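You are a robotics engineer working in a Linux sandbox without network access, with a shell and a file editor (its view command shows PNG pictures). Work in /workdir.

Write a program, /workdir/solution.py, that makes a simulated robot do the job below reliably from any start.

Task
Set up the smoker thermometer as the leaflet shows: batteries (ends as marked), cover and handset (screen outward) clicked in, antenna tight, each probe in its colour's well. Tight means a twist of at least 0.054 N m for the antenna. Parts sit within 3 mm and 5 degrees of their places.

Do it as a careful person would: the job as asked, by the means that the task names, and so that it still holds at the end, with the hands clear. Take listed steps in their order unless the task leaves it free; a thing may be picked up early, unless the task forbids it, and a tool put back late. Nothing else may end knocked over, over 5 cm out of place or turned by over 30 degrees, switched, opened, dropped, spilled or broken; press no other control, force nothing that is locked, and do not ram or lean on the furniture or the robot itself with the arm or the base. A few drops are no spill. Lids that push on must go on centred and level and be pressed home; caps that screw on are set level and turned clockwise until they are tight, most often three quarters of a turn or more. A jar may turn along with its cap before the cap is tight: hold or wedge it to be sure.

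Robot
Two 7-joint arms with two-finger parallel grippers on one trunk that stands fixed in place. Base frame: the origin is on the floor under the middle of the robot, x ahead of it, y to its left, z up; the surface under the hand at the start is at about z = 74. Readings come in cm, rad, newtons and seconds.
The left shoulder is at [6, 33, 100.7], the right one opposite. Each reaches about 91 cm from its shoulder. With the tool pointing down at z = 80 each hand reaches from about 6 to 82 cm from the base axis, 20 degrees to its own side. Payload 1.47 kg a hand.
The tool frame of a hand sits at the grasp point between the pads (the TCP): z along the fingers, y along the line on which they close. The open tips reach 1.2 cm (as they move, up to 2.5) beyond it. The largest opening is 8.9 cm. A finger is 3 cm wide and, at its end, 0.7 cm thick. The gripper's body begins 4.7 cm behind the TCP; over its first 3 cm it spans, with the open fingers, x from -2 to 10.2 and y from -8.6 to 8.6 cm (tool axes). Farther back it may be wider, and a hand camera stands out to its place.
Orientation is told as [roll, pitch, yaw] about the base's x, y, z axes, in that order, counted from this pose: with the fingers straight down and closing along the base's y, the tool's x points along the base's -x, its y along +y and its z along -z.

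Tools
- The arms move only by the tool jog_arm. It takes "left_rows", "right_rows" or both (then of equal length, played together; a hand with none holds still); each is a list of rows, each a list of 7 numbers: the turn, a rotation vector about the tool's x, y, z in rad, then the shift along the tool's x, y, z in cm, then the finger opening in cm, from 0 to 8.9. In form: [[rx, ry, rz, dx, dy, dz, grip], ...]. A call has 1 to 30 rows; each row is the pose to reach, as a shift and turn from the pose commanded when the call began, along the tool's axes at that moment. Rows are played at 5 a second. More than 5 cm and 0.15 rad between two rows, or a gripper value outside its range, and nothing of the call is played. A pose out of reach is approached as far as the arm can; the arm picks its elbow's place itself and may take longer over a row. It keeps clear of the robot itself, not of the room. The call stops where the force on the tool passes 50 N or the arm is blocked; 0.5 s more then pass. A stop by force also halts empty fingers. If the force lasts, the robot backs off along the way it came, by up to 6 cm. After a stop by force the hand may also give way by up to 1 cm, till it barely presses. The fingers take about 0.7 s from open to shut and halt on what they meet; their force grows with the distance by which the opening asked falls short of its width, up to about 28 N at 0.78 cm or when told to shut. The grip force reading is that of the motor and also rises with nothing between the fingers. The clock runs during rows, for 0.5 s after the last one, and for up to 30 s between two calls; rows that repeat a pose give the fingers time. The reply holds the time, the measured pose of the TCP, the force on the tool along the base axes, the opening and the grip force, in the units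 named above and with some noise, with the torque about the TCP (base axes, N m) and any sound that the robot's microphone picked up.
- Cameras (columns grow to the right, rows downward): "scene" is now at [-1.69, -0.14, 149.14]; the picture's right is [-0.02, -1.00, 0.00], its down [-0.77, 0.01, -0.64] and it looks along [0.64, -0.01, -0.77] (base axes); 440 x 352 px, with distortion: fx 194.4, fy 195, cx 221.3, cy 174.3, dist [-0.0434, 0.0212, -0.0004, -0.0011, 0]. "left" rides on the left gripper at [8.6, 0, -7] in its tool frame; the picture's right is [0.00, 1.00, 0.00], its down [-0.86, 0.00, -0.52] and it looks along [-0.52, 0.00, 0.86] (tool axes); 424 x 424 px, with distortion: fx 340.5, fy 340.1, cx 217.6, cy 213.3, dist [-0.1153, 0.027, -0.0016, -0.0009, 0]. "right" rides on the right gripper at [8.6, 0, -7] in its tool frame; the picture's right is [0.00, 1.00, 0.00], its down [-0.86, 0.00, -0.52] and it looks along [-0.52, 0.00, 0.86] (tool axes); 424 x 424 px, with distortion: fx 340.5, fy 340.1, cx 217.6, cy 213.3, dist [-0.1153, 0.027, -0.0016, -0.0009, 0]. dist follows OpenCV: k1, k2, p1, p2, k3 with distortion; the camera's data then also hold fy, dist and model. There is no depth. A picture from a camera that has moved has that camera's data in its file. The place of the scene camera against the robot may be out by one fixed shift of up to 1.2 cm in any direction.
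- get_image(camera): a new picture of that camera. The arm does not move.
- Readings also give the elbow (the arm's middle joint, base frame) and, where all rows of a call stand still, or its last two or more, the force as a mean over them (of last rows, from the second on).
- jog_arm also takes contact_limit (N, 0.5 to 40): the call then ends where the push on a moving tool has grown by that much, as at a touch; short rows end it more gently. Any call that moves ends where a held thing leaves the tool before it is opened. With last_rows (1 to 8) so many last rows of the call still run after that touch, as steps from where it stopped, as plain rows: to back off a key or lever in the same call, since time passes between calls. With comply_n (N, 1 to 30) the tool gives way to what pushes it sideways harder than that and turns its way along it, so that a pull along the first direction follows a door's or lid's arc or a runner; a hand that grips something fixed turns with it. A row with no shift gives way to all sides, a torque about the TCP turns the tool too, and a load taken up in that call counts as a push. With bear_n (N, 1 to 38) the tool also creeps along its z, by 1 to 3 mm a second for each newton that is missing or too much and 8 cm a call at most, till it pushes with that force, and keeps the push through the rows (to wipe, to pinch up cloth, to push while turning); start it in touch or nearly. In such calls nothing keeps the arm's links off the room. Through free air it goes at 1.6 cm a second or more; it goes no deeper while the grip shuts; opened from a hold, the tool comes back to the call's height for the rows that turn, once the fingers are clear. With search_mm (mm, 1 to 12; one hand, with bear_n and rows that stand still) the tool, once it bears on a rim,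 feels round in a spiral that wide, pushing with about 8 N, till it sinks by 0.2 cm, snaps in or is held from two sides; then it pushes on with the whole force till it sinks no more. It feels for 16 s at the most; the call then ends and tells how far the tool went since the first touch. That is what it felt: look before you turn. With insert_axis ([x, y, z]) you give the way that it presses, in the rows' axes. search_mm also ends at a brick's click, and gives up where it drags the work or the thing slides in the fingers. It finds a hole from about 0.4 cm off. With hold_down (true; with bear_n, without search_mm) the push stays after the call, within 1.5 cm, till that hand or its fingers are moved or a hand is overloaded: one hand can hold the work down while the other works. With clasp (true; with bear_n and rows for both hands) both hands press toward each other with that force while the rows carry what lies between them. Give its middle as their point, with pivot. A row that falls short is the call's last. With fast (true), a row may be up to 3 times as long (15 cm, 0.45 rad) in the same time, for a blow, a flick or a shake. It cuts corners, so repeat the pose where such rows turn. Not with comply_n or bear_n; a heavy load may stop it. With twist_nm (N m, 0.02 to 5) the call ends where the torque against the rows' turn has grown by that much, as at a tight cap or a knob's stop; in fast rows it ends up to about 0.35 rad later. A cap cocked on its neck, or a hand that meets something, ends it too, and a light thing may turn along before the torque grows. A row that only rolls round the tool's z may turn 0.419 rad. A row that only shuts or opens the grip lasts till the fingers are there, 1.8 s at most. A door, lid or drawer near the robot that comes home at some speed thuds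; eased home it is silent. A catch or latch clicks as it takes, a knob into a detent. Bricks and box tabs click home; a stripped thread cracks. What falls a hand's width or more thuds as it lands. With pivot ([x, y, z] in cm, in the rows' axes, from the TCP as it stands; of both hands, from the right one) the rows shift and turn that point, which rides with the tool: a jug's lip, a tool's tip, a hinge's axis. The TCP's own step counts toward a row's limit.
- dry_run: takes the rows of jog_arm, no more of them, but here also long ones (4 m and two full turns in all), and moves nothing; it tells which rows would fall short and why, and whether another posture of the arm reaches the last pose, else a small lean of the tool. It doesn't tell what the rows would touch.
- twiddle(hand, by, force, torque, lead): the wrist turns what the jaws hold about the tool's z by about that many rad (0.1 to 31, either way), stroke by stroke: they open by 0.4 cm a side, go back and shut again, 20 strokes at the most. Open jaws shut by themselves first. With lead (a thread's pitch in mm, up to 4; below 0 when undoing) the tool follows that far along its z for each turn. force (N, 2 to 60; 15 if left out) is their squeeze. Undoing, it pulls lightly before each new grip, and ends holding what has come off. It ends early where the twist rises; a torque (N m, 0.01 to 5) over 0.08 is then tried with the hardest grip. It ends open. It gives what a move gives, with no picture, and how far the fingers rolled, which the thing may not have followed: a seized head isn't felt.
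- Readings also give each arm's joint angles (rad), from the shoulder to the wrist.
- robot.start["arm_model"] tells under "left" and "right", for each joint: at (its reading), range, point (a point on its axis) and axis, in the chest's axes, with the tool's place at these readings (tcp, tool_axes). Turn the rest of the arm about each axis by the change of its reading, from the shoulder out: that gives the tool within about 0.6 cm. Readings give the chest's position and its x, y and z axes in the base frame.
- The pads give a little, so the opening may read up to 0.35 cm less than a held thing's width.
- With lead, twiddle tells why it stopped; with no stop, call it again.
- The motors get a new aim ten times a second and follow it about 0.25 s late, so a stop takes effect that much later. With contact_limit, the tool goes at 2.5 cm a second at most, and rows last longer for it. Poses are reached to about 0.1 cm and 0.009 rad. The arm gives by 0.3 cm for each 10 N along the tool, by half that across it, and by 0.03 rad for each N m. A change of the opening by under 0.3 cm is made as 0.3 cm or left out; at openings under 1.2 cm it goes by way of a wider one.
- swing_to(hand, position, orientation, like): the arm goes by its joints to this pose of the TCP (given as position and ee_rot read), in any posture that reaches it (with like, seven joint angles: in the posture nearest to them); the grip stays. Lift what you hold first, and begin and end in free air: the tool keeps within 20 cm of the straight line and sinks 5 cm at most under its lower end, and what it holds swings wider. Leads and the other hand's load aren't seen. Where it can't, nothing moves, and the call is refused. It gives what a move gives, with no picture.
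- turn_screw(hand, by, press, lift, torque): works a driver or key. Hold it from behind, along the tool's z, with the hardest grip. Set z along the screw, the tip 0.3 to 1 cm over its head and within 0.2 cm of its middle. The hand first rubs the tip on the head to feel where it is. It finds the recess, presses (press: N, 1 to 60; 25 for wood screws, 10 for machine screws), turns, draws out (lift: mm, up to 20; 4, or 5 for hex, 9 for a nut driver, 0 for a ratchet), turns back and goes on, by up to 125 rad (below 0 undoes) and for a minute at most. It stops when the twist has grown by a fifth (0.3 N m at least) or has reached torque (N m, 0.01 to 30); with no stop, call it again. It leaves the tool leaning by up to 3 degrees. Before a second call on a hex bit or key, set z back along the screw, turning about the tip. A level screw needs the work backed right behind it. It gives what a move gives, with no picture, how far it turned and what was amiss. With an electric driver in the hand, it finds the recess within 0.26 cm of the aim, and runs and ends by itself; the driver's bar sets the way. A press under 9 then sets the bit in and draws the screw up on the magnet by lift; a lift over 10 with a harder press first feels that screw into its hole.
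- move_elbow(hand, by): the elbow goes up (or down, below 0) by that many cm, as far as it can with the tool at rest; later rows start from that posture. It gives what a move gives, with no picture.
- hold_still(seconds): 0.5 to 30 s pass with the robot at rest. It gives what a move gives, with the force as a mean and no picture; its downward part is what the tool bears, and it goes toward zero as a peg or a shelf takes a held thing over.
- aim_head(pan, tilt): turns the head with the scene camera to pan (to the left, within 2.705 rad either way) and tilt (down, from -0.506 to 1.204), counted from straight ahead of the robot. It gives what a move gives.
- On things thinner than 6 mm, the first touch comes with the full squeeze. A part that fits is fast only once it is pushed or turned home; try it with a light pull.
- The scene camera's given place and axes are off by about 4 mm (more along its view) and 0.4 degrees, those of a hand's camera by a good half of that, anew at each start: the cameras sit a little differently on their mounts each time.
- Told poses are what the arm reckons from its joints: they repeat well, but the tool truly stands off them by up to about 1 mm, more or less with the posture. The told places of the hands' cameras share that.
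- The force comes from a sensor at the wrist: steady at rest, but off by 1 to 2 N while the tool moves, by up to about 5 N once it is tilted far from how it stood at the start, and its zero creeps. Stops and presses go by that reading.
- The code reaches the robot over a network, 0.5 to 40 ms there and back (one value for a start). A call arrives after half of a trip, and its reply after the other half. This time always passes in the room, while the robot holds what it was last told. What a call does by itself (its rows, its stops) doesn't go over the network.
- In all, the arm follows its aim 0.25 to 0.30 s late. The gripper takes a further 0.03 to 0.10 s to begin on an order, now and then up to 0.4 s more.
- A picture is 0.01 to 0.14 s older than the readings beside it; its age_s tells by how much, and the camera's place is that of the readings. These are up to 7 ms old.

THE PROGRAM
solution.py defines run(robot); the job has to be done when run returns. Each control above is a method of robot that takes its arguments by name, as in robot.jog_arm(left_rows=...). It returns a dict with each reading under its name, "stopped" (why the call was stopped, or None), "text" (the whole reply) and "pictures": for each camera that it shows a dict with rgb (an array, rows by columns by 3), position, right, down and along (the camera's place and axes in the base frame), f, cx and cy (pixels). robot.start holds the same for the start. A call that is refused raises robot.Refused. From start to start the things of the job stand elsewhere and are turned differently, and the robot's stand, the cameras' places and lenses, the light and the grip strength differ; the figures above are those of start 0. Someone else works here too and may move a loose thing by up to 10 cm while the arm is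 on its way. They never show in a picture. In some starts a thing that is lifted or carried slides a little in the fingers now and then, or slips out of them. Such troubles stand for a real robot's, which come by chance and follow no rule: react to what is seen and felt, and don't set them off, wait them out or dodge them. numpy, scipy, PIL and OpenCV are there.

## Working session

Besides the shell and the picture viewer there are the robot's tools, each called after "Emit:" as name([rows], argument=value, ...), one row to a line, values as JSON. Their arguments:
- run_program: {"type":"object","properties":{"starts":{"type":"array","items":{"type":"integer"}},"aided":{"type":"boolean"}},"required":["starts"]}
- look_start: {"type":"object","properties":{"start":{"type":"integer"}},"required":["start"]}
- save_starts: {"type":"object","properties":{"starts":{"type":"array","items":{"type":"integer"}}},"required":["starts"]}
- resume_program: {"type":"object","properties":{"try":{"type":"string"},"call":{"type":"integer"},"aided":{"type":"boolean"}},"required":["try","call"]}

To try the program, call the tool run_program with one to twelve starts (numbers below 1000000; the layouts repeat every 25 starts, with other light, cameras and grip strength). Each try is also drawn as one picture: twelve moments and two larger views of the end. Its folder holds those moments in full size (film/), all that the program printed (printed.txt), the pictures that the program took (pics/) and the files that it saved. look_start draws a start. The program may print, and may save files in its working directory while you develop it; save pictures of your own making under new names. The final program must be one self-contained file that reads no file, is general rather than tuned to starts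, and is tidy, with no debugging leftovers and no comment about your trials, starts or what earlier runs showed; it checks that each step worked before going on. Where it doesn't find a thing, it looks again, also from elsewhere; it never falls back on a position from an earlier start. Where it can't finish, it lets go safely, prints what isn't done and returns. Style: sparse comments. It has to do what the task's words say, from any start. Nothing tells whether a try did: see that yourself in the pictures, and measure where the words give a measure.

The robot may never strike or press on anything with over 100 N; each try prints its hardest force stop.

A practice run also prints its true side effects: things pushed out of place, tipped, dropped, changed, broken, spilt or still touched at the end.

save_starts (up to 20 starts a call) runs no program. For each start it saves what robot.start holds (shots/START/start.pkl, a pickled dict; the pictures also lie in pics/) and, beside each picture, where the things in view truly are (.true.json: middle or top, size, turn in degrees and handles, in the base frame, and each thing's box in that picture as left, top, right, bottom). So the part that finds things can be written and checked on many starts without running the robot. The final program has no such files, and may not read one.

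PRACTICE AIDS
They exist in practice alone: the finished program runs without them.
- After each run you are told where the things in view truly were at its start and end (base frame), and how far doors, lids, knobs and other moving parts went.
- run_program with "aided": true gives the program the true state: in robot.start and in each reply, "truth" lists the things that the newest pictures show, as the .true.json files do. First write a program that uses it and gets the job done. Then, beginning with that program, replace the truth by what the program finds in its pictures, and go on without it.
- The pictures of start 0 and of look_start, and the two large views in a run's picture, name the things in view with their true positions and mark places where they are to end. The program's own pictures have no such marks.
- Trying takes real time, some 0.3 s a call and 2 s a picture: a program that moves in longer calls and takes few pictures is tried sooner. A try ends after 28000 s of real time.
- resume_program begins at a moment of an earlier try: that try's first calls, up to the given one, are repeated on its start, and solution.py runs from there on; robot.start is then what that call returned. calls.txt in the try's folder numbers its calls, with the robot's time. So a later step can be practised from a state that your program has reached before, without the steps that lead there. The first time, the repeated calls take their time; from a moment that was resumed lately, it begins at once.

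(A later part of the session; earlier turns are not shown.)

```bash
cd /workdir; cat src/f_recognition.py; cat src/z_dev.py; cat dev/lib.py
```

```text
# ---------------------------------------------------------------- recognising things

PADS = 1.5 * Z
# How a part may move between the pads: down, sideways and by a swing; last, the camera's error across.
SLIDES = np.array([(sink, *aside, error) for sink, aside, error in product(
    np.arange(-3, 40) * 0.04, [(0, k * 0.025) for k in range(-20, 21)] + [(k * 0.05, 0) for k in range(-12, 13)],
    (0, -0.08, 0.08))])


def spot_dock(view):
    """The dock's pose, from the coloured wells, or None."""
    height = TABLE_Z + BOARD_THICKNESS + TOWER_TOP
    seen = {tone: [view.at_height(b[1], height)[0] for b in blobs(view.mask(tone), 20)[:12]] for tone in WELLS}
    best, most = None, 0.5
    for first, second in (('green', 'blue'), ('red', 'green')):
        for a, b, yaw in product(seen[first], seen[second], (0, -0.12, 0.12)):
            if abs(np.linalg.norm(a - b) - np.linalg.norm(WELLS[first] - WELLS[second])) < 0.7:
                T = frame(rot(yaw * Z) @ np.cross(a - b, Z), Z, a) @ shift(-WELLS[first])
                T, counts = fit([view], dock_body(False), T, (2, 2, 0.002, 0.002, 0.002, 0.2), boxes(),
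                                (14, 10, 6, 3, 2))
                if agreement(counts, 80) > most:
                    best, most = T, agreement(counts, 80)
    return best


def calibrate(arm, views, dock):
    """Fits the dock and the camera's seat on the hand to several pictures at once."""
    targets = [(v, dock_body(), moved(v.tool, fingers(v.width))) for v in views]

    def place(x):
        camera = arm.camera @ pose(rot(x[9:]), x[6:9])
        return [inv(v.tool @ camera) @ nudged(dock, x, dock) for v in views]

    spread = (1, 1, 0.002, 0.002, 0.002, 0.05, 0.4, 0.4, 0.6, 0.006, 0.006, 0.006)
    x, counts = align(targets, place, spread, (14, 10, 6, 3, 2, 2))
    if agreement(counts) < 0.6:
        raise Trouble('the dock looks different from different sides')
    arm.camera = arm.camera @ pose(rot(x[9:]), x[6:9])
    return nudged(dock, x, dock)


def balance(arm, views, dock):
    """Sets the camera's gains so that the dock's deck is a fixed grey."""
    P = apply(dock, list(product(np.linspace(-1, 2, 4), np.r_[-11:2, 8:12], [DECK])))
    blocks = moved(dock, DOCK_TOP)
    arm.gains = arm.gains * 70 / np.median(np.vstack([v.colours(P)[v.sees(P, blocks)] for v in views]), 0)


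def plus_side(views, dock, slot):
    """Which way along y the mark in a slot has its plus end: the end that is not green."""
    blocks, votes = moved(dock, np.vstack([DOCK_BASE, DOCK_TOP])), 0.0
    P = apply(dock, [(slot, y, BAY_FLOOR + 0.02) for y in (3.3, 5.75)])
    for view in views:
        votes += (view.sees(P, blocks) * (2 * view.shows(view.mask('green'), P) - 1)) @ [1, -1]
    return 1 if votes > 0 else -1


def spot_leaflet(views, board):
    """The pose of the leaflet that stands behind the board, or None."""
    def rim(by):
        foot = [(x, -14.1 + by, 0) for x in np.linspace(-20, 20, 21)]
        return apply(LEAFLET_FACE, foot + [(s * (21 - by), y, 0) for s in (1, -1) for y in range(-13, -6)])

    tries = np.array([board @ pose(rot(yaw * DEG * Z), (x, y, -BOARD_THICKNESS)) for x, y, yaw in product(
        np.arange(22.5, 38, 0.7), np.arange(-16, 17, 1.0), range(-14, 15, 2))])
    blocks, scores = moved(board, np.vstack([FLOORS[:1], DOCK_TOP, FIXTURES])), np.zeros(len(tries))
    for view in views:
        usable = ~view.paint(blocks)
        paper = view.mask('paper') & usable
        inside, outside = (rim(by) @ tries[:, :3, :3].transpose(0, 2, 1) + tries[:, None, :3, 3] for by in (0.6, -0.8))
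        both = view.within(view.project(inside)) & view.within(view.project(outside))
        scores += (both * view.shows(paper, inside) * view.shows(usable & ~paper, outside)).sum(1)
    tent = [(x, y, z) for y in (-21, 21) for x, z in ((-9.65, 0), (9.65, 0), (0, 26.5))]
    T, counts = fit(views, Body([solid(tent, 'paper')], boxes()), tries[scores.argmax()],
                    (1, 1, 0.002, 0.002, 0.002, 0.05), blocks)
    return T if counts[:, 1].sum() > 25 else None


def overlap(part, T, sightings):
    """How well the core's outline covers the patches that were seen."""
    shared = whole = 0
    for view, blob, usable in sightings:
        covered = view.hull(apply(T, part.core)) & usable
        shared += np.count_nonzero(covered & blob)
        whole += np.count_nonzero(covered | blob)
    return shared / max(whole, 1)


def mismatch(part, T, views, blocks):
    """How far the colours at a part's marks are from what they should be."""
    misses = []
    for view in views:
        points, normals, colours = map(np.array, zip(*part.marks))
        P = apply(T, points)
        facing = (normals @ T[:3, :3].T * unit(view.pose[:3, 3] - P)).sum(1) > 0.3
        rgb = view.colours(P)
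        dimness = 1 - rgb.max(1) / (1.2 * view.colours(apply(T, [part.middle])).max() + 1)
        miss = abs(rgb / (rgb.sum(1, keepdims=True) + 1) - colours).sum(1) + 0.3 * np.maximum(dimness, 0)
        misses += list(np.minimum(miss, 0.4)[facing & view.sees(P, blocks)])
    return np.mean(misses) if misses else 0.15


def tab_mismatch(part, T, views, blocks):
    """The same for the cover, whose tab shows as shading on one of its faces."""
    face, misses = np.array(list(product(np.linspace(-3.3, 3.3, 56), np.linspace(-2.2, 2.2, 38), [0.1]))), []
    for view in views:
        side = np.sign(apply(inv(T), view.pose[:3, 3])[2])
        F = T @ part.flips[int(side < 0)]
        eye, P = apply(inv(F), view.pose[:3, 3]), apply(F, face)
        grey = cv2.GaussianBlur(view.rgb.mean(2), (0, 0), 0.1 * view.focal[0] / np.linalg.norm(eye))
        slopes = view.shows(np.hypot(*np.gradient(np.log(grey + 6))), P)
        seen, tab = view.sees(P + 0.3 * F[:3, 2], blocks), hidden(face, eye, grown(part.shape[1:2], 0.2))
        if unit(eye)[2] > 0.4 and min(seen[tab].mean(), seen[~tab].mean()) > 0.4:
            relief = np.percentile(slopes[seen & tab], 88) / (np.percentile(slopes[seen & ~tab], 75) + 1e-6)
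            misses.append(np.interp(side * (relief - 1.55), (-0.3, 0.3), (0.3, 0)))
    return np.mean(misses) if misses else 0.15


def likeness(part, T, counts, views, blocks):
    """From 0 to 1: how well both the edges and the tone bear out a fitted pose."""
    P = apply(T, part.middle + np.vstack([k * (part.core - part.middle) for k in (0.3, 0.55, 0.8)]))
    tones = np.concatenate([v.shows(filled(v.mask(part.tone)), P)[v.sees(P, blocks)] for v in views])
    return agreement(counts) * min(1, 1.2 * tones.sum() / max(len(tones), 5))


def rough_poses(part, views, usable, spot, radius):
    """Poses that roughly explain the patches of the part's tone near a spot."""
    size, options = np.ptp(part.core, axis=0).max(), []
    for view, mask in zip(views, usable):
        eye = view.pose[:3, 3]
        patches = blobs(view.mask(part.tone) & mask, 40)[:12]
        whole = np.sort(np.ptp(part.core, axis=0))[1:].prod() * (view.focal[0] / np.linalg.norm(spot - eye)) ** 2
        patches += [half for blob, _, area in patches if 1.3 < area / whole < 3 for half in halves(blob)]
        found = [(view, blob, mask, view.rays(middle)[0]) for blob, middle, _ in patches]
        options.append([f for f in found if np.linalg.norm(np.cross(f[3], spot - eye)) < radius + size / 2])
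    pairs = []
    for seen in product(*options):
        point, miss = crossing([f[0].pose[:3, 3] for f in seen], [f[3] for f in seen])
        if miss < 0.4 + size / 6 and point[2] > TABLE_Z - 1.5:
            pairs.append((np.linalg.norm(point - spot), point, [f[:3] for f in seen]))
    poses = []
    for (_, point, sightings), rest in product(sorted(pairs, key=lambda p: p[0])[:5], part.rests):
        under = -((corners(part.shape) - part.middle) @ rest[2]).min()
        points = [point] + [np.mean([view.at_height(view.project(point), floor + under)[0] for view in views], 0)
                            for floor in TABLE_Z + np.cumsum([0, BOARD_THICKNESS, DECK])]
        yaws = [0] if part.round and rest[2, 2] > 0.99 else range(0, 180, 12)
        tries = [pose(rot(yaw * DEG * Z) @ rest, p) @ shift(-part.middle) for yaw in yaws for p in points]
        poses.append(max(((overlap(part, T, sightings), T) for T in tries), key=lambda p: p[0]))
    return [T for score, T in sorted(poses, key=lambda p: -p[0])[:4] if score > 0.3]


def refine(part, T, views, blocks, reaches, spread):
    """The fitted pose of a loose part and its likeness."""
    pivot = shift(apply(T, part.middle))
    if part.round and T[2, 2] > 0.995:
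        spread = (*spread[:3], 0.003, 0.003, 0.003)
    elif part.round and part.faint and afloat(part, T, blocks, boxes()) < 0.3:
        spread = (*spread[:2], 0.02, 0.005, 0.005, spread[5])
    pieces = [p._replace(tone='faint') if part.faint and p.tone == 'dark' else p for p in part.body.pieces]
    T, counts = fit(views, Body(pieces, part.body.blocks), T, spread, blocks, reaches, pivot)
    return part.levelled(T), likeness(part, T, counts, views, blocks)


def settled(part, T, view, blocks, floors):
    """The pose laid exactly flat where it nearly rests on a floor, and then fitted to one close picture."""
    middle, P = apply(T, part.middle), corners(part.shape).reshape(-1, 3)
    up = np.eye(3)[abs(T[2, :3]).argmax()] * np.sign(T[2, abs(T[2, :3]).argmax()])
    flat = shift(middle) @ turn(np.cross(T[:3, :3] @ up, Z)) @ shift(-middle) @ T
    for floor in floors[:, 3, 2] + floors[:, 4, 2]:
        F = raised(flat, floor - apply(flat, P)[:, 2].min())
        lift = apply(F, P)[:, 2] - apply(T, P)[:, 2]
        if -0.22 < lift.min() and lift.max() < 0.42:
            T = F
    return refine(part, T, [view], blocks, (3, 2), (0.05, 0.05, 0.001, 0.0003, 0.0003, 0.02))[0]


def afloat(part, T, blocks, floors):
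    """From 0 to 1: how far a pose is from resting on something with each of its halves."""
    around = np.vstack([blocks, floors])
    gaps = [-gap(moved(T, part.shape), around)]
    for axis, side in product(np.argsort(abs(T[2, :3]))[:2], (0, 1)):
        spans = corners(part.shape)[:, [0, -1]].transpose(0, 2, 1)
        spans[:, axis, side] = (np.maximum, np.minimum)[side](spans[:, axis, side], part.middle[axis])
        gaps.append(gap(moved(T, boxes(*spans[spans[:, axis, 0] < spans[:, axis, 1]])), around))
    return np.clip(max(gaps) - 0.15, 0, 1)


def best_flip(part, T, views, blocks, floors):
    """The likeliest of the poses that share the core's outline, and its likeness."""
    results = []
    for k, flip in enumerate(part.flips):
        F, score = refine(part, T @ flip, views, blocks, (6, 3, 2), (0.4, 0.4, 0.4, 0.1, 0.1, 0.1))
        doubt = 4 * mismatch(part, F, views, blocks) if part.marks else 0.5 * afloat(part, F, blocks, floors)
        if isinstance(part, Cover):
            doubt += 3 * tab_mismatch(part, F, views, blocks)
        results.append((score - doubt + 0.06 * F[2, 2] - 0.01 * k, F, score))
    return max(results, key=lambda r: r[0])[1:]


def recognise(part, views, spot, radius, guesses, blocks, ground, lookalikes):
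    """The pose of the part near the spot, or None."""
    def possible(T):
        return min(gap(moved(T, part.shape[:1]), ground), gap(moved(T, part.shape), ground[:2])) > -0.5

    fits = [refine(part, T, views, blocks, (6, 4, 2), (0.4, 0.4, 0.2, 0.1, 0.1, 0.1)) for T in guesses]
    fits = [(F, score) for (F, score), T in zip(fits, guesses) if score > 0.62 and distance(F, T) < 1 and possible(F)]
    guessed = len(fits)
    if max([score for _, score in fits], default=0) < 0.88:
        usable = [~view.paint(lookalikes) for view in views]
        others = [refine(part, T @ flip, views, blocks, (14, 9, 5, 3, 2), spread)
                  for T in rough_poses(part, views, usable, spot, radius)
                  for flip in part.flips[:1 if isinstance(part, Handset) else None]
                  for spread in ((1, 1, 1, 0.25, 0.25, 0.25), (1, 1, 0.02, 0.002, 0.002, 0.25))]
        fits += [(F, score - 0.05 - (0.4 if part.faint else 0.2) * afloat(part, F, blocks, ground))
                 for F, score in others if possible(F)]
    if not fits:
        return None
    k = np.argmax([score for _, score in fits])
    if k < guessed and not part.two_faced:
        return fits[k][0]
    T, score = best_flip(part, fits[k][0], views, blocks, ground)
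    return T if score > 0.52 and possible(T) else None


def held_pose(part, view, blocks):
    """A large held part's pose in the tool's frame from that hand's own picture, or None."""
    C = inv(view.arm.camera) @ part.held
    E = outline(view, part.body, C, moved(inv(view.pose), np.vstack([blocks, moved(view.tool, fingers(view.width))])))
    if len(E) < 20:
        return None
    E[:, 3] = 0
    uv, normal, s, drop = steps(view, 32 * np.sqrt(view.rgb), E, C, 45)
    peaks = np.clip((drop - 3) / 12, 0, 1) * (drop >= np.roll(drop, 1, 1)) * (drop >= np.roll(drop, -1, 1))
    strength = np.max([np.roll(peaks, k, 1) * (1 - (k / 9) ** 2) for k in range(-8, 9)], 0)
    down = unit(-view.tool[2, :3] * [1, 0, 1])
    R = Rotation.from_rotvec(np.outer(SLIDES[:, 2], Y)).as_matrix()
    p = PADS - R @ PADS + SLIDES[:, [0, 1, 3]] @ [down, np.cross(Y, down), Y]
    P = apply(part.held, E[:, 0]) @ R.transpose(0, 2, 1) + p[:, None]
    across = ((view.pixels(apply(inv(view.arm.camera), P)) - uv) * normal).sum(2)
    support = np.mean([np.interp(d, s, row, 0, 0) for d, row in zip(across.T, strength)], 0)
    k = np.argmax(support - (SLIDES != 0) @ [0.08, 0.1, 0.15, 0] - abs(SLIDES) @ [0.12, 0.25, 0.8, 0.1])
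    return pose(R[k], p[k] * [1, 0, 1]) @ part.held if support[k] > 0.5 else None


def slid_pose(part, T, tool, views, blocks):
    """The pose, near T, to which a part has slid between the pads of a tool."""
    pads, fits = tool @ shift(PADS), []
    for swing, sink in product((0, 0.25, -0.25, 0.5, -0.5), (0, 0.8)):
        F, counts = fit(views, part.body, nudged(T, [0, 0, sink, 0, swing, 0], pads),
                        (0.6, 0.03, 0.6, 0.002, 0.15, 0.002), blocks, (14, 9, 5, 3, 2), pads)
        fits.append((likeness(part, F, counts, views, blocks) - 0.1 * angle_between(F, T), F))
    score, F = max(fits, key=lambda f: f[0])
    if score < 0.45:
        raise Trouble(f"can't make out how the {part.name} lies in the fingers")
    if isinstance(part, Handset):
        F = min((F @ flip for flip in part.flips), key=lambda G: mismatch(part, G, views, blocks))
    return F


# ---- development tracing
import pickle, time, traceback
_log, _pics, _depth, _job = open('trace.txt', 'w'), [], [0], []
np.set_printoptions(suppress=True, precision=2, linewidth=200)
def _fmt(a):
    if isinstance(a, Part): return a.name
    if isinstance(a, Arm): return a.side
    if isinstance(a, Choice): return 'Choice(%.1f %s %s open %s)' % (a.cost, _fmt(a.arm), _fmt(a.tool), a.grasp and round(a.grasp.opening,1))
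    if isinstance(a, View): return 'view%d' % getattr(a, 'n', -1)
    if isinstance(a, Grasp): return 'grasp'
    if isinstance(a, np.ndarray) and a.shape == (4, 4): return 'T(%s x%s z%s)' % (a[:3, 3], a[:3, 0], a[:3, 2])
    if isinstance(a, np.ndarray) and a.size > 7: return 'arr'
    if isinstance(a, (list, tuple)): return '[' + ','.join(map(_fmt, a[:4])) + ']'
    if isinstance(a, (float, np.floating)): return '%.2f' % a
    return str(a)[:60]
_height = Job.height
def _say(s):
    _log.write('%6.1f %s%s\n' % (_job[0].last['time_s'] if _job else 0, ' ' * _depth[0], s)); _log.flush()
def _wrap(f, name, after=None, quiet=False):
    def g(*a, **k):
        shown = [x for x in a if not isinstance(x, World)]
        if not quiet: _say('>%s %s' % (name, ' '.join(map(_fmt, shown))))
        _depth[0] += 1
        try: r = f(*a, **k)
        except Exception as e:
            _depth[0] -= 1; _say('!%s %r' % (name, e)); raise
        _depth[0] -= 1
        if r is not None or after: _say('<%s %s %s' % (name, _fmt(r), after(*a) if after else ''))
        return r
    return g
for _n in 'draw_out survey find_dock take let_go hover pick nudge examine close_in lay_down hand_over line_up bring poke screw tighten install recover finish'.split():
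    setattr(Job, _n, _wrap(getattr(Job, _n), _n))
for _n in 'plan_pick plan_nudge plan_handover plan_rest plan_poke twist'.split():
    setattr(Job, _n, _wrap(getattr(Job, _n), _n, quiet=True))
for _n in 'find inspect inspect_dock confirm'.split():
    setattr(Job, _n, _wrap(getattr(Job, _n), _n, lambda s, p, *a: _fmt(p.place)))
Job.insert = _wrap(Job.insert, 'insert')
Job.refit_dock = _wrap(Job.refit_dock, 'refit_dock', lambda s, *a: _fmt(s.dock), True)
Arm.press = _wrap(Arm.press, 'press')
held_pose = _wrap(held_pose, 'held_pose', lambda p, *a: 'was %s' % _fmt(p.held), True)
slid_pose = _wrap(slid_pose, 'slid_pose', None, True)
Job.try_spot = _wrap(Job.try_spot, 'try_spot', lambda s, a, t: '%.2f' % _height(s, a.part), True)
Arm.feel_round = _wrap(Arm.feel_round, 'feel_round')
Job.seated = _wrap(Job.seated, 'seated', lambda s, p: p.name, True)
_picture = Arm.picture
def _pic(self):
    data = self.bot.robot.get_image(camera=self.side)
    d = data['pictures'][self.side]; v = View(d, self); v.n = len(_pics)
    _pics.append(dict(d, rgb=np.asarray(d['rgb']), side=self.side, T=self.pose, width=self.width, name=str(v.n), truth=data.get('truth'),
                      camera=self.camera, gains=self.gains, dock=self.bot.dock, board=self.bot.board, leaflet=self.bot.leaflet,
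                      parts=[(p.name, p.place, p.held if p.holder else None, p.holder and p.holder.side) for p in self.bot.parts]))
    _say('picture %d %s' % (v.n, self.side))
    return v
Arm.picture = _pic
_call, _count = World.call, [0]
def _traced(self, name, **k):
    if not _job: _job.append(self)
    try: r = _call(self, name, **k); _count[0] += 1
    except Refusal as e:
        _say('REFUSED %s %s like %s from %s: %s' % (name, np.array(k.get('position', 0)), np.array(k.get('like', 0)), np.array(self.last[k.get('hand', 'left') + '_joint angles']), str(e)[:300])); raise
    s = k.get('hand') or ('left' if 'left_rows' in k else 'right')
    heard = [l for l in r['text'].splitlines() if l.startswith('heard')]
    _say('. %s %s %s %s p%s w%.2f F%s %s %s' % (name, s[0], len(k.get(s + '_rows', '')) or '', k.get('contact_limit', ''), np.array(r[s + '_position']), r[s + '_grip_width'],
         np.array(r[s + '_force']).round(1), (r['stopped'] or '')[:150], ' '.join(heard)))
    if name == 'twiddle': _say(r['text'][:300].replace('\n', ' | '))
    return r
World.call = _traced
_run = run
def run(robot):
    t = time.process_time()
    try: _run(robot)
    except Exception:
        _say(traceback.format_exc()); print(traceback.format_exc()[-700:])
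    pickle.dump(_pics, open('log.pkl', 'wb'))
    print('t %.0f cpu %.0f pics %d calls %d' % (_job[0].last['time_s'], time.process_time() - t, len(_pics), _count[0]))

# ---- fault injection
FAULTS = ''
_swing = Arm.swing
_rng = [None]
def _faulty(self, goal, q, splits=4):
    part = self.part
    if _rng[0] is None:
        _rng[0] = np.random.default_rng(int(abs(sum(self.bot.robot.start['pictures']['scene']['position'])) * 1e4))
        kinds = {}
        for p in self.bot.parts: kinds.setdefault(type(p).__name__[0], []).append(p)
    if part and splits == 4 and type(part).__name__[0] in FAULTS and type(part) not in _dropped and distance(goal, self.aim) > 6:
        _dropped.add(type(part))
        u = _rng[0].uniform(0.05, 0.9)
        half = self.joints + u * (q - self.joints)
        _swing(self, self.chain.forward(half)[0], half)
        _say('INJECT drop %s u %.2f' % (part.name, u))
        self.bot.call('jog_arm', **{self.side + '_rows': [[0, 0, 0, 0, 0, 0, min(self.width + 1.0, 8.9)]] * 3})
        self.bot.call('jog_arm', **{self.side + '_rows': [[0, 0, 0, 0, 0, 0, 0]]})
        self.command('hold_still', seconds=0.5)
    return _swing(self, goal, q, splits)
_dropped = set()
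Arm.swing = _faulty
import pickle,glob,sys,time,types
sys.path.insert(0,'/workdir/dev')
for f in sorted(glob.glob('/workdir/src/[a-x]_*.py')): exec(compile(open(f).read(),f,'exec'))
from cam0 import save
np.set_printoptions(suppress=True,linewidth=170,precision=3)
LENS=pose(np.c_[Y,np.cross([-.517,0,.856],Y),unit(np.array([-.517,0,.856]))],[8.6,0,-7]);LENS[:3,1]=unit(LENS[:3,1])
class FakeArm:
    def __init__(s,side): s.side=side;s.camera=LENS;s.gains=np.ones(3);s.width=8.9
def load(run,src='cam'):
    log=pickle.load(open(glob.glob(f'/workdir/runs/*{run}/log.pkl')[-1],'rb'));arms={k:FakeArm(k) for k in('left','right')};V={}
    for i,c in enumerate(log):
        a=arms[c['side']];a.width=c['width'];a.pose=c['T'];v=View(c,a);v.truth=c.get('truth');v.name=c['name'];v.data=c
        V[c['name']]=V[i]=v
    return V,arms
def true_dock(V):
    for v in V.values():
        for t in v.truth:
            if t['name']=='thermometer dock': return pose(rot((t['yaw']+90)*DEG*Z),[*t['centre'][:2],75.2])
def overlay(v,items,scale=2,crop=None,gamma=.65):
    m=cv2.resize((255*(np.clip(v.rgb,0,255)/255.)**gamma).astype('u1'),None,fx=scale,fy=scale,interpolation=cv2.INTER_CUBIC)
    for body,T,blocks in items:
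        C=inv(v.pose)@T;E=outline(v,body,C,moved(inv(v.pose),blocks))
        if not len(E): continue
        uv=v.pixels(apply(C,E[:,0]));tg,n,w=trace(v,v.rgb,E,C,2)
        for p,e,k in zip(uv,np.linalg.norm(tg-uv,axis=1),w): cv2.circle(m,tuple(((p+.5)*scale*4-2).astype(int)),5,(255,0,255) if k==0 else (0,255,255) if e<.6 else (0,0,255),-1,cv2.LINE_AA,2)
    if crop is not None:
        c,r=crop;c=np.clip(c,r,424-r);m=m[int((c[1]-r)*scale):int((c[1]+r)*scale),int((c[0]-r)*scale):int((c[0]+r)*scale)].copy()
    return m
RUNS=[f.split('/')[-2][3:] for f in sorted(glob.glob('/workdir/runs/02[2-4]*/log.pkl'))]
def ready(run):
    V,arms=load(run,'T');cal=pickle.load(open('/workdir/dev/cal.pkl','rb'))
    for s,a in arms.items(): m,g,T=cal[run,s];a.camera=LENS@pose(rot(m[3:]),m[:3]);a.gains=g*.7;a.dock=T
    th={}
    for v in V.values():
        for t in v.truth: th[t['name'],tuple(t['centre'])]=t
    return V,arms,list(th.values())
def crop(v,P,r,scale,items=(),gamma=.8): return overlay(v,items,scale,(v.project(np.array(P,float)),r),gamma)
class _A: pass
class _Rb: pass
def replay(run,n):
    """views of a run, and a Job as it stood at picture n"""
    log=pickle.load(open(glob.glob(f'/workdir/runs/*{run}/log.pkl')[-1],'rb'));V=[]
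    r=_Rb();r.start=pickle.load(open('/workdir/shots/%d/start.pkl'%(int(run.split('start')[1])%25),'rb'));J=Job(r)
    c=log[n];J.dock,J.board,J.leaflet=c['dock'],c['board'],c['leaflet']
    A={}
    for c in log:
        a=A.setdefault(c['side'],_A());a.side,a.width,a.pose,a.camera,a.gains=c['side'],c['width'],c['T'],c['camera'],c['gains']
        v=View(c,a);v.data=c;v.truth=c['truth'];V.append(v)
    for a in J.arms:
        a.aim=a.home
        if a.side in A: a.camera=A[a.side].camera
    if log[n]['parts']:
        f=J.find;J.find=lambda p:None;J.views=V[:8];J.list_parts();J.find=f
        for p,(name,place,held,side) in zip(J.parts,log[n]['parts']): p.place,p.held=place,held
    return V,J
```

```bash
cd /workdir; rm -f v/a.png; python - <<'E'
import cv2, numpy as np
names='142_left 144_left 149_left 161_left 164_left 167_right 170_right 175_left 180_left 182_left 184_left 188_right'.split()
ims=[]
for n in names:
    im=cv2.imread(f'runs/052_start419/pics/{n}.png'); im=cv2.resize(im,(330,330)); cv2.putText(im,n,(4,16),0,0.55,(255,255,0),2); ims.append(im)
cv2.imwrite('v/a.png',np.vstack([np.hstack(ims[i:i+4]) for i in range(0,12,4)]))
E
```

```text
(no output)
```

View /workdir/v/a.png

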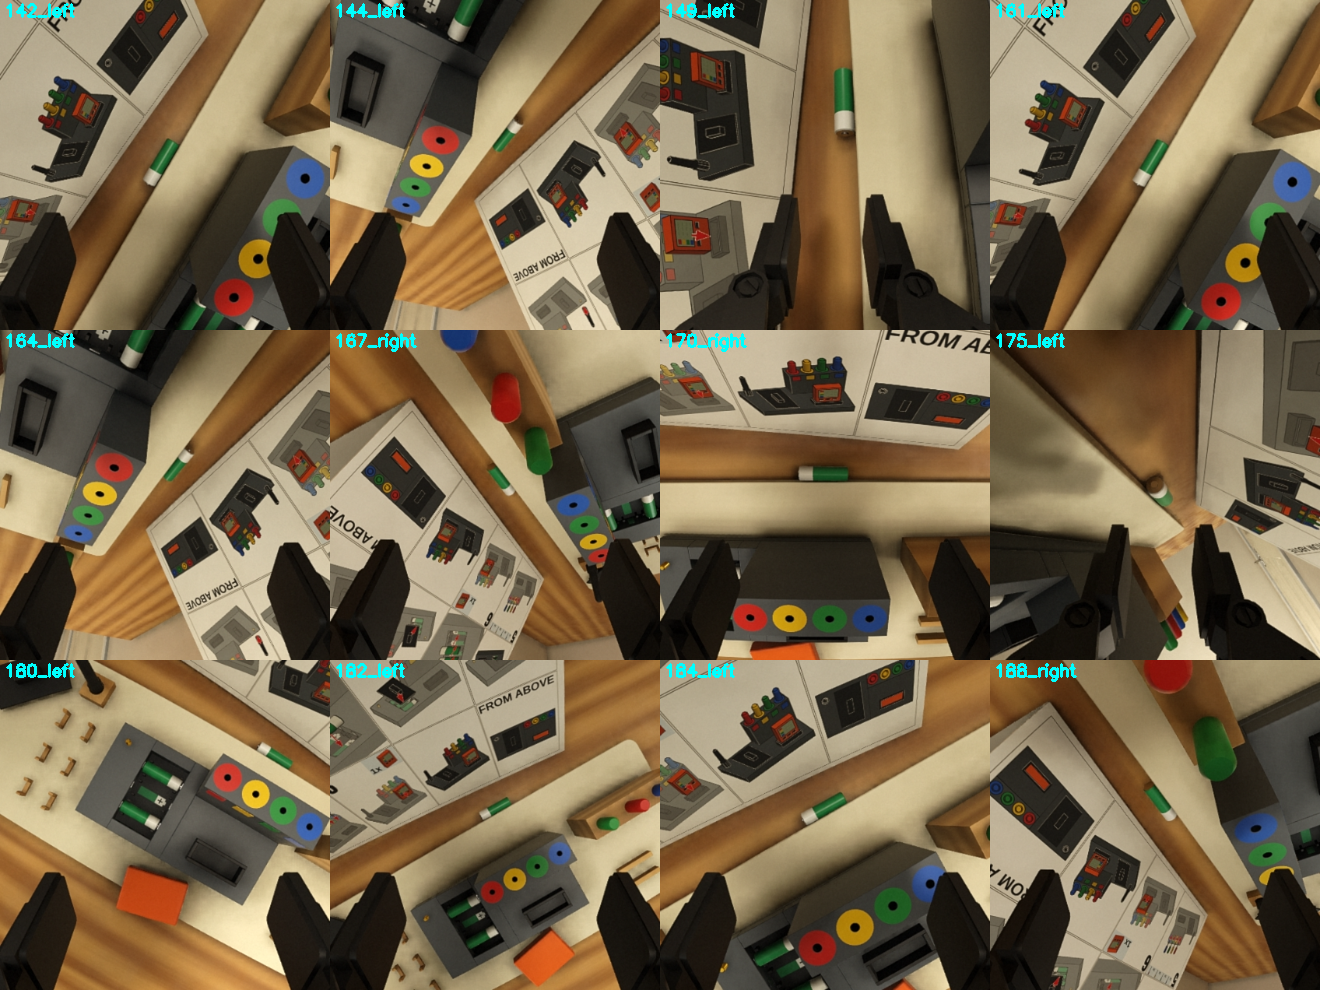

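```bash
cd /workdir; sh b.sh; cat b.sh; cat tr.sh; cat dev/g.sh; cat src/d_vision.py
```

```text
cd /workdir; if [ "$1" = final ]; then cat src/[a-y]_*.py > solution.py; else cat src/[a-z]_*.py > solution.py; fi; python -m py_compile solution.py && rm -rf __pycache__
# tr.sh run t0 t1 [width]
awk -v a=$2 -v b=$3 '$1>=a && $1<=b' /workdir/runs/*$1/trace.txt | sed -e 's/  */ /g; s/\[ /[/g; s/ \]/]/g; s/jog_arm //; s/-0\.\([] ]\)/0\1/g; s/\([0-9]\)\.\([] ]\)/\1\2/g' | cut -c1-${4:-150}
# g run pattern nlines [width]: trace after a pattern, without the routine lines
g () { sh /workdir/tr.sh $1 0 9999 ${4:-150} | awk -v p="$2" '$0~p{f=1} f' | grep -v "^ *[0-9.]* \. \|>install\|!install\|!bring\|>bring\|>find\|<find\|>recover\|refit\|>close_in\|>hover\|>confirm\|>pick\|inspect_dock\|plan_pick Choice(inf\|!confirm\|!take\|!insert\|>nudge" | sed 's/x\[[^]]*\] //' | awk '/picture/{printf "p%s ",$3;next}{print}' | head -$3; }


# ---------------------------------------------------------------- pictures

def camera_pose(data):
    axes = Rotation.from_matrix(np.c_[data['right'], data['down'], data['along']]).as_matrix()
    return pose(axes, data['position'])


class View:
    """A picture from a hand's camera."""

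    def __init__(self, data, arm):
        self.arm, self.width, self.tool = arm, arm.width, arm.pose
        self.raw = cv2.GaussianBlur(np.asarray(data['rgb'], np.float32), (0, 0), 0.6)
        self.size = np.array(self.raw.shape[1::-1])
        self.focal = np.array([data['f'], data.get('fy', data['f'])], float)
        self.centre = np.array([data['cx'], data['cy']], float)
        self.dist = np.array(data.get('dist', np.zeros(5)), float)
        self.region = True

    @property
    def pose(self):
        return self.tool @ self.arm.camera

    @property
    def rgb(self):
        return self.raw * self.arm.gains.astype(np.float32)

    def pixels(self, Q):
        """Pixels of points in the camera's frame."""
        xy = np.clip(Q[..., :2] / np.maximum(Q[..., 2:], 0.1), -1.3, 1.3)
        k1, k2, p1, p2, k3 = self.dist
        r2 = (xy ** 2).sum(-1, keepdims=True)
        bent = xy * (1 + r2 * (k1 + r2 * (k2 + r2 * k3)) + 2 * (xy @ [p2, p1])[..., None]) + r2 * [p2, p1]
        return self.centre + self.focal * bent

    def project(self, P):
        return self.pixels(apply(inv(self.pose), P))

    def within(self, uv, margin=4):
        return ((uv >= margin) & (uv < self.size - 1 - margin)).all(-1)

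    def rays(self, uv):
        K = np.array([[self.focal[0], 0, self.centre[0]], [0, self.focal[1], self.centre[1]], [0, 0, 1]])
        xy = cv2.undistortPoints(np.asarray(uv, float).reshape(-1, 1, 2), K, self.dist)[:, 0]
        return unit(np.c_[xy, np.ones(len(xy))] @ self.pose[:3, :3].T)

    def at_height(self, uv, z):
        eye, rays = self.pose[:3, 3], self.rays(uv)
        return eye + rays * ((z - eye[2]) / np.minimum(rays[:, 2], -0.05))[:, None]

    def sees(self, P, blocks):
        blocks = np.vstack([blocks, moved(self.tool, fingers(self.width))])
        return self.within(self.project(P)) & ~hidden(P, self.pose[:3, 3], blocks)

    def colours(self, P):
        return sample(self.rgb, self.project(P))

    def mask(self, tone):
        hsv = cv2.cvtColor(self.rgb, cv2.COLOR_RGB2HSV)
        hsv[..., 0] = (hsv[..., 0] + 30) % 360 - 30
        ranges = [cv2.inRange(hsv, np.float32(low), np.float32(high)) for low, high in SHADES[tone]]
        return np.any(ranges, 0) & self.region

    def keep_to_changes(self, before, height):
        """Limits the masks to what differs from an earlier picture from the same place."""
        pixels = np.indices(self.size).T
        then = before.colours(self.at_height(pixels, height).reshape(*pixels.shape[:2], 3))
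        now, then = (np.log(cv2.GaussianBlur(image.mean(2), (0, 0), 1) + 6) for image in (self.rgb, then))
        now, near = now - np.median(now - then), np.ones((3, 3), np.uint8)
        changed = np.maximum(cv2.erode(then, near) - now, now - cv2.dilate(then, near)) > 0.11
        self.region = cv2.morphologyEx(changed.view(np.uint8), cv2.MORPH_CLOSE, np.ones((7, 7), np.uint8)) > 0

    def shows(self, mask, P):
        return sample(mask.astype(np.float32), self.project(P))

    def hull(self, P):
        """The mask of the pixels that a convex thing covers."""
        mask = np.zeros(self.raw.shape[:2], np.uint8)
        Q = apply(inv(self.pose), P)
        Q = Q[Q[:, 2] > 1]
        if len(Q) > 2:
            cv2.fillConvexPoly(mask, cv2.convexHull(np.round(self.pixels(Q)).astype(np.int32)), 1)
        return mask.view(bool)

    def paint(self, B):
        """The same for boxes, together with the fingers."""
        pixels = np.indices(self.size // 4).T
        enter, leave = ray_hits(self.pose[:3, 3], self.rays(4 * pixels + 1.5),
                                np.vstack([B, moved(self.tool, fingers(self.width))]))
        mask = (leave > np.maximum(enter, 0)).any(1).reshape(pixels.shape[:2])
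        return cv2.resize(mask.astype(np.float32), self.raw.shape[1::-1]) > 0.1


def filled(mask):
    out = mask.astype(np.uint8)
    cv2.drawContours(out, cv2.findContours(out, cv2.RETR_EXTERNAL, cv2.CHAIN_APPROX_SIMPLE)[0], -1, 1, -1)
    return out > 0


def blobs(mask, least):
    """The patches of a mask, each as its own mask, its middle and its area."""
    mask = cv2.morphologyEx(filled(mask).view(np.uint8), cv2.MORPH_OPEN, np.ones((3, 3), np.uint8))
    _, labels, stats, middles = cv2.connectedComponentsWithStats(mask)
    return [(labels == i, middles[i], stats[i, 4]) for i in np.argsort(-stats[:, 4]) if i and stats[i, 4] >= least]


def halves(blob):
    """A patch cut in two across and along, in case that it is two things that touch."""
    pixels = np.indices(blob.shape[::-1]).T
    offsets = pixels - pixels[blob].mean(0)
    axes = np.linalg.eigh(np.cov(offsets[blob].T))[1].T
    return [half for axis in (*axes, *-axes) for half in blobs(blob & (offsets @ axis > 0), 40)[:1]]


def crossing(eyes, rays):
    """The point nearest to the rays, and how far they miss it."""
    across = [np.eye(3) - np.outer(ray, ray) for ray in rays]
    point = np.linalg.lstsq(np.vstack(across), np.concatenate([A @ e for A, e in zip(across, eyes)]), rcond=None)[0]
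    return point, max(np.linalg.norm(A @ (point - e)) for A, e in zip(across, eyes))


def sample(image, uv):
    uv = np.asarray(uv, np.float32)
    flat = uv.reshape(-1, uv.shape[-2], 2)
    out = cv2.remap(image, flat, None, cv2.INTER_LINEAR, borderMode=cv2.BORDER_REPLICATE)
    return out.reshape(uv.shape[:-1] + image.shape[2:])


# ---------------------------------------------------------------- fitting shapes to edges

def hull_edges(piece, C, focal):
    """Points on the outline of a convex piece with their tangents and outward directions."""
    Q = apply(C, piece.points)
    if Q[:, 2].min() < 1.5:
        return None
    flat = Q[:, :2] / Q[:, 2:] * focal
    a = cv2.convexHull(flat.astype(np.float32), returnPoints=False)[:, 0]
    b = np.roll(a, -1)
    side = flat[b] - flat[a]
    length = np.linalg.norm(side, axis=1) + 1e-9
    ends = np.cumsum(length)
    n = int(np.clip(ends[-1] / piece.spacing, 10, 300))
    s = (np.arange(n) + 0.5) / n * ends[-1]
    before, k, after = (np.searchsorted(ends, (s + d) % ends[-1]) for d in (-2, 0, 2))
    keep = (unit(side[before]) * unit(side[after])).sum(1) > 0.7
    keep &= ~(piece.mute[a[k]] & piece.mute[b[k]])
    k, u = k[keep], 1 - ((ends[k] - s) / length[k])[keep]
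    near, far = (1 - u) / Q[a[k], 2], u / Q[b[k], 2]
    tangent = piece.points[b[k]] - piece.points[a[k]]
    P = piece.points[a[k]] + tangent * (far / (near + far))[:, None]
    return np.stack([P, unit(tangent), unit(P - piece.points.mean(0))], 1), flat[a]


def band_edges(band, eye):
    """The same for the side of a cylinder round the z axis."""
    mid, half = np.arctan2(eye[1], eye[0]), np.arccos(min(band.radius / np.hypot(*eye[:2]), 1))
    rows = []
    for angle in (mid - half, mid + half):
        out = np.array([np.cos(angle), np.sin(angle), 0])
        rows += [(band.radius * out + z * Z, Z, out) for z in np.linspace(band.z0 + 0.3, band.z1 - 0.3, 10)]
    for angle in mid + half * np.linspace(-0.45, 0.45, 5):
        out = np.array([np.cos(angle), np.sin(angle), 0])
        rows += [(band.radius * out + z * Z, np.cross(Z, out), s * Z) for z, s in ((band.z0, -1), (band.z1, 1))]
    return np.array(rows)


def outline(view, body, C, blocks):
    """The visible edge points of a body at C in the camera's frame.

    Each comes with its tangent, the way outward, its tone and, on a needle, the point across from it."""
    eye, edges, rings = inv(C)[:3, 3], [], []
    for piece in body.pieces:
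        if isinstance(piece, Band):
            edges.append((piece, band_edges(piece, eye)))
        elif piece.normal is None or unit(eye - piece.points.mean(0)) @ piece.normal > 0.3:
            found = hull_edges(piece, C, view.focal)
            if found:
                edges.append((piece, found[0]))
                if piece.normal is None:
                    rings.append((piece, found[1]))
    rows = [np.zeros((0, 5, 3))]
    for piece, E in edges:
        Q = apply(C, E[:, 0])
        keep = view.within(view.pixels(Q))
        for other, ring in rings:
            if other is not piece and getattr(piece, 'normal', 0) is None and other.tone == piece.tone:
                side = unit(np.roll(ring, -1, 0) - ring)
                d = (Q[:, :2] / Q[:, 2:] * view.focal)[:, None] - ring
                keep &= (side[:, 0] * d[..., 1] - side[:, 1] * d[..., 0]).min(1) < -2
        tone = np.broadcast_to(unit(np.array(TONES[piece.tone], float)), (len(E), 1, 3))
        twin = E[:, :1] * [-1, -1, 1] if piece.tone == 'needle' else E[:, :1]
        rows.append(np.concatenate([E, tone, twin], 1)[keep])
    E = np.concatenate(rows)
    return E[~hidden(E[:, 0], eye, np.vstack([body.blocks, moved(inv(C), blocks)]))] if len(E) else E


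def steps(view, image, E, C, reach):
    """The edge points' pixels and normals, and the step in colour at each distance s along the normals."""
    uv, along, out = (view.pixels(apply(C, E[:, 0] + 0.01 * d)) for d in (0, E[:, 1], E[:, 2]))
    tangent = unit(along - uv)
    normal = tangent[:, ::-1] * [1, -1]
    normal *= np.sign((normal * (out - uv)).sum(1))[:, None]
    s = np.arange(-reach - 1, reach + 1.01, 0.5)

    def across(points):
        line = points[:, None] + s[:, None] * normal[:, None]
        profile = sum(sample(image, line + k * tangent[:, None]) for k in (-1.5, 0, 1.5)) / 3
        drop = profile[:, :-2] - profile[:, 2:]
        drop = (drop[:, :-2] + 2 * drop[:, 1:-1] + drop[:, 2:]) / 4
        return np.where(E[:, 3].any(1)[:, None], (drop * E[:, None, 3]).sum(2), np.linalg.norm(drop, axis=2))

    drop, paired = across(uv), (E[:, 4] != E[:, 0]).any(1)
    if paired.any():
        drop[paired] = np.sqrt(drop[paired] * across(view.pixels(apply(C, E[:, 4])))[paired])
    return uv, normal, s[2:-2], drop


def trace(view, image, E, C, reach):
    """Looks across each edge point for the step in colour: its pixel, the normal and the strength."""
    uv, normal, s, drop = steps(view, image, E, C, reach)
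    i = np.argmax((drop * (1 - 0.4 * (s / reach) ** 2))[:, 1:-1], 1) + 1
    k = np.arange(len(i))
    i = np.clip(i - 1 + np.argmax([drop[k, i + d] for d in (-1, 0, 1)], 0), 1, len(s) - 2)
    a, b, c = (drop[k, i + d] for d in (-1, 0, 1))
    offset = s[i] + 0.25 * (a - c) / np.minimum(a - 2 * b + c, -1e-6)
    found = (b >= a) & (b >= c) & (b > 3)
    return uv + np.where(found, offset, 0)[:, None] * normal, normal, np.minimum(b / 12, 1) * found


def align(targets, place, spread, reaches):
    """Finds the parameters x for which the bodies' outlines lie on the pictures' edges.

    A target is a view, a body and what may hide it; place(x) gives each body in its camera's frame.
    Returns x and, for each target, how many points were looked for and how many were met."""
    spread = np.asarray(spread, float)
    x = np.zeros(len(spread))
    images = [view.rgb for view, _, _ in targets]
    covers = [moved(inv(view.pose), blocks) for view, _, blocks in targets]
    for reach in reaches:
        marks = []
        for (view, body, _), image, blocks, C in zip(targets, images, covers, place(x)):
            E = outline(view, body, C, blocks)
            marks.append((view, E[:, 0], *trace(view, image, E, C, reach)) if len(E) else None)
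        if not any(marks):
            return x, np.zeros((len(targets), 2))

        def misses(x):
            return np.concatenate([((m[0].pixels(apply(C, m[1])) - m[2]) * m[3]).sum(1)
                                   for m, C in zip(marks, place(x)) if m])

        strength = np.concatenate([m[4] for m in marks if m])
        r = misses(x)
        J = np.stack([(misses(x + 1e-3 * d) - r) / 1e-3 for d in np.diag(spread)], 1)
        y = np.zeros(len(x))
        for scale in np.geomspace(reach / 2, max(reach / 6, 0.45), 6):
            w = strength / (1 + ((r + J @ y) / scale) ** 2)
            y = np.linalg.solve(J.T @ (J * w[:, None]) + np.eye(len(x)), -J.T @ (w * r) - x / spread)
        x = x + y * spread
    met = iter((abs(r + J @ y) < 1.1) & (strength > 0))
    return x, np.array([(len(m[1]), sum(next(met) for _ in m[1])) if m else (0, 0) for m in marks], float)


def nudged(T, x, pivot):
    return pivot @ pose(rot(x[3:6]), x[:3]) @ inv(pivot) @ T


def fit(views, body, T, spread, blocks, reaches=(8, 5, 3, 2), pivot=None):
    """Refines a body's pose. The spread tells how far it may shift and turn in the pivot's frame."""
    pivot = shift(T[:3, 3]) if pivot is None else pivot
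    targets = [(v, body, np.vstack([blocks, moved(v.tool, fingers(v.width))])) for v in views]
    cameras = [inv(v.pose) for v in views]
    x, counts = align(targets, lambda x: [C @ nudged(T, x, pivot) for C in cameras], spread, reaches)
    return nudged(T, x, pivot), counts


def agreement(counts, least=12):
    """The share of the outline that was met."""
    looked, met = np.reshape(counts, (-1, 2)).sum(0)
    return met / max(looked, least)
```

Emit:
run_program(starts=[419,444,469,494], aided=true)

```text
start 419: the program ran to its end; ended at 756 s after 341 calls; force stops 0; side effects: none; picture: runs/053_start419/film.png
truly, at the start (base frame, cm): battery middle [55.2, 23.1, 75.9], turned -19.0 degrees; battery middle [62.1, 17.0, 76.3], turned 90.0 degrees; battery middle [77.0, -3.0, 74.7], turned 91.0 degrees; battery cover middle [69.9, 25.6, 76.3], turned 44.0 degrees; antenna middle [72.7, 17.0, 79.1], turned -90.0 degrees; handset middle [53.6, -2.2, 76.1], turned 13.0 degrees; thermometer dock middle [64.2, -0.5, 80.4], turned -90.0 degrees; cream prep board middle [64.2, -0.5, 79.2], turned -90.0 degrees
truly, at the end (base frame, cm): red probe middle [68.7, -21.0, 81.6], turned -90.0 degrees; yellow probe middle [68.7, -29.0, 81.6], turned -90.0 degrees; green probe middle [68.7, -17.0, 81.6], turned -90.0 degrees; blue probe middle [68.7, -25.0, 81.6], turned -90.0 degrees; battery middle [66.9, 4.0, 77.1], turned -90.0 degrees; battery middle [61.5, 4.0, 77.1], turned -90.0 degrees; battery middle [76.9, -7.7, 74.7], turned 90.0 degrees; battery cover middle [69.9, 25.6, 76.3], turned 44.0 degrees; antenna middle [72.7, 17.0, 79.1], turned -90.0 degrees; handset middle [53.6, -2.2, 76.1], turned 13.0 degrees
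the battery is not where it was; trying again
the battery is not where it was; trying again
the battery is not where it was; trying again
the battery is not where it was; trying again
the battery is not where it was; trying again
the battery is not where it was; trying again
the battery is not where it was; trying again
the battery is not where it was; trying again
Stopped: the battery is not where it was. Not done: battery, cover, antenna, red probe, yellow probe, green probe, blue probe, handset.
t 756 cpu 229 pics 87 calls 254

start 444: the program ran to its end; ended at 1054 s after 547 calls; force stops 0; side effects: none; picture: runs/053_start444/film.png
truly, at the start (base frame, cm): red probe middle [68.7, -21.0, 81.6], turned -90.0 degrees; yellow probe middle [68.7, -29.0, 81.6], turned -90.0 degrees; green probe middle [68.7, -17.0, 81.6], turned -90.0 degrees; blue probe middle [68.7, -25.0, 81.6], turned -90.0 degrees; battery middle [55.2, 23.1, 75.9], turned -19.0 degrees; battery middle [62.1, 17.0, 76.3], turned 90.0 degrees; battery middle [77.0, -3.0, 74.7], turned 91.0 degrees; battery cover middle [69.9, 25.6, 76.3], turned 44.0 degrees; antenna middle [72.7, 17.0, 79.1], turned -90.0 degrees; handset middle [53.6, -2.2, 76.1], turned 13.0 degrees; thermometer dock middle [64.2, -0.5, 80.4], turned -90.0 degrees; cream prep board middle [64.2, -0.5, 79.2], turned -90.0 degrees
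truly, at the end (base frame, cm): red probe middle [68.4, -1.9, 82.9], turned -69.0 degrees; yellow probe middle [68.5, -4.8, 82.9], turned -20.0 degrees; green probe middle [68.5, -7.7, 82.9], turned -90.0 degrees; blue probe middle [68.5, -10.5, 82.9], turned -79.0 degrees; battery cover middle [64.1, 4.0, 78.4], turned -90.0 degrees; antenna middle [68.1, 9.3, 81.9], turned -90.0 degrees; handset middle [61.2, -6.3, 81.9], turned -90.0 degrees
the battery is not where it was; trying again
the battery is not where it was; trying again
t 1054 cpu 177 pics 99 calls 448

start 469: the program ran to its end; ended at 1021 s after 525 calls; force stops 0; side effects: none; picture: runs/053_start469/film.png
truly, at the start (base frame, cm): yellow probe middle [68.7, -29.0, 81.6], turned -90.0 degrees; battery middle [55.2, 23.1, 75.9], turned -19.0 degrees; battery middle [62.1, 17.0, 76.3], turned 90.0 degrees; battery cover middle [69.9, 25.6, 76.3], turned 44.0 degrees; antenna middle [72.7, 17.0, 79.1], turned -90.0 degrees; handset middle [53.6, -2.2, 76.1], turned 13.0 degrees; thermometer dock middle [64.2, -0.5, 80.4], turned -90.0 degrees; cream prep board middle [64.2, -0.5, 79.2], turned -90.0 degrees
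truly, at the end (base frame, cm): battery cover middle [63.8, 4.1, 78.4], turned 91.0 degrees; antenna middle [67.7, 9.5, 81.9], turned -89.0 degrees; handset middle [61.0, -6.3, 81.9], turned -89.0 degrees
no way to grasp the battery; trying again
the handset slipped; trying again
t 1021 cpu 184 pics 96 calls 428

start 494: the program ran to its end; ended at 614 s after 278 calls; force stops 0; side effects: none; picture: runs/053_start494/film.png
truly, at the start (base frame, cm): red probe middle [68.7, -21.0, 81.6], turned -90.0 degrees; yellow probe middle [68.7, -29.0, 81.6], turned -90.0 degrees; green probe middle [68.7, -17.0, 81.6], turned -90.0 degrees; blue probe middle [68.7, -25.0, 81.6], turned -90.0 degrees; battery middle [55.2, 23.1, 75.9], turned -19.0 degrees; battery middle [62.1, 17.0, 76.3], turned 90.0 degrees; battery middle [77.0, -3.0, 74.7], turned 91.0 degrees; battery cover middle [69.9, 25.6, 76.3], turned 44.0 degrees; antenna middle [72.7, 17.0, 79.1], turned -90.0 degrees; handset middle [53.6, -2.2, 76.1], turned 13.0 degrees; thermometer dock middle [64.2, -0.5, 80.4], turned -90.0 degrees; cream prep board middle [64.2, -0.5, 79.2], turned -90.0 degrees
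truly, at the end (base frame, cm): green probe middle [68.7, -17.0, 81.6], turned -90.0 degrees; battery middle [66.9, 4.0, 77.1], turned -90.0 degrees; battery middle [61.5, 4.0, 77.1], turned -90.0 degrees; battery middle [76.9, -7.0, 74.7], turned 89.0 degrees; battery cover middle [69.9, 25.6, 76.3], turned 44.0 degrees; antenna middle [72.7, 17.0, 79.1], turned -90.0 degrees; handset middle [53.6, -2.2, 76.1], turned 13.0 degrees
no way to grasp the battery; trying again
no way to grasp the battery; trying again
no way to grasp the battery; trying again
no way to grasp the battery; trying again
no way to grasp the battery; trying again
no way to grasp the battery; trying again
no way to grasp the battery; trying again
no way to grasp the battery; trying again
Stopped: no way to grasp the battery. Not done: battery, cover, antenna, red probe, yellow probe, green probe, blue probe, handset.
t 614 cpu 139 pics 92 calls 186
```

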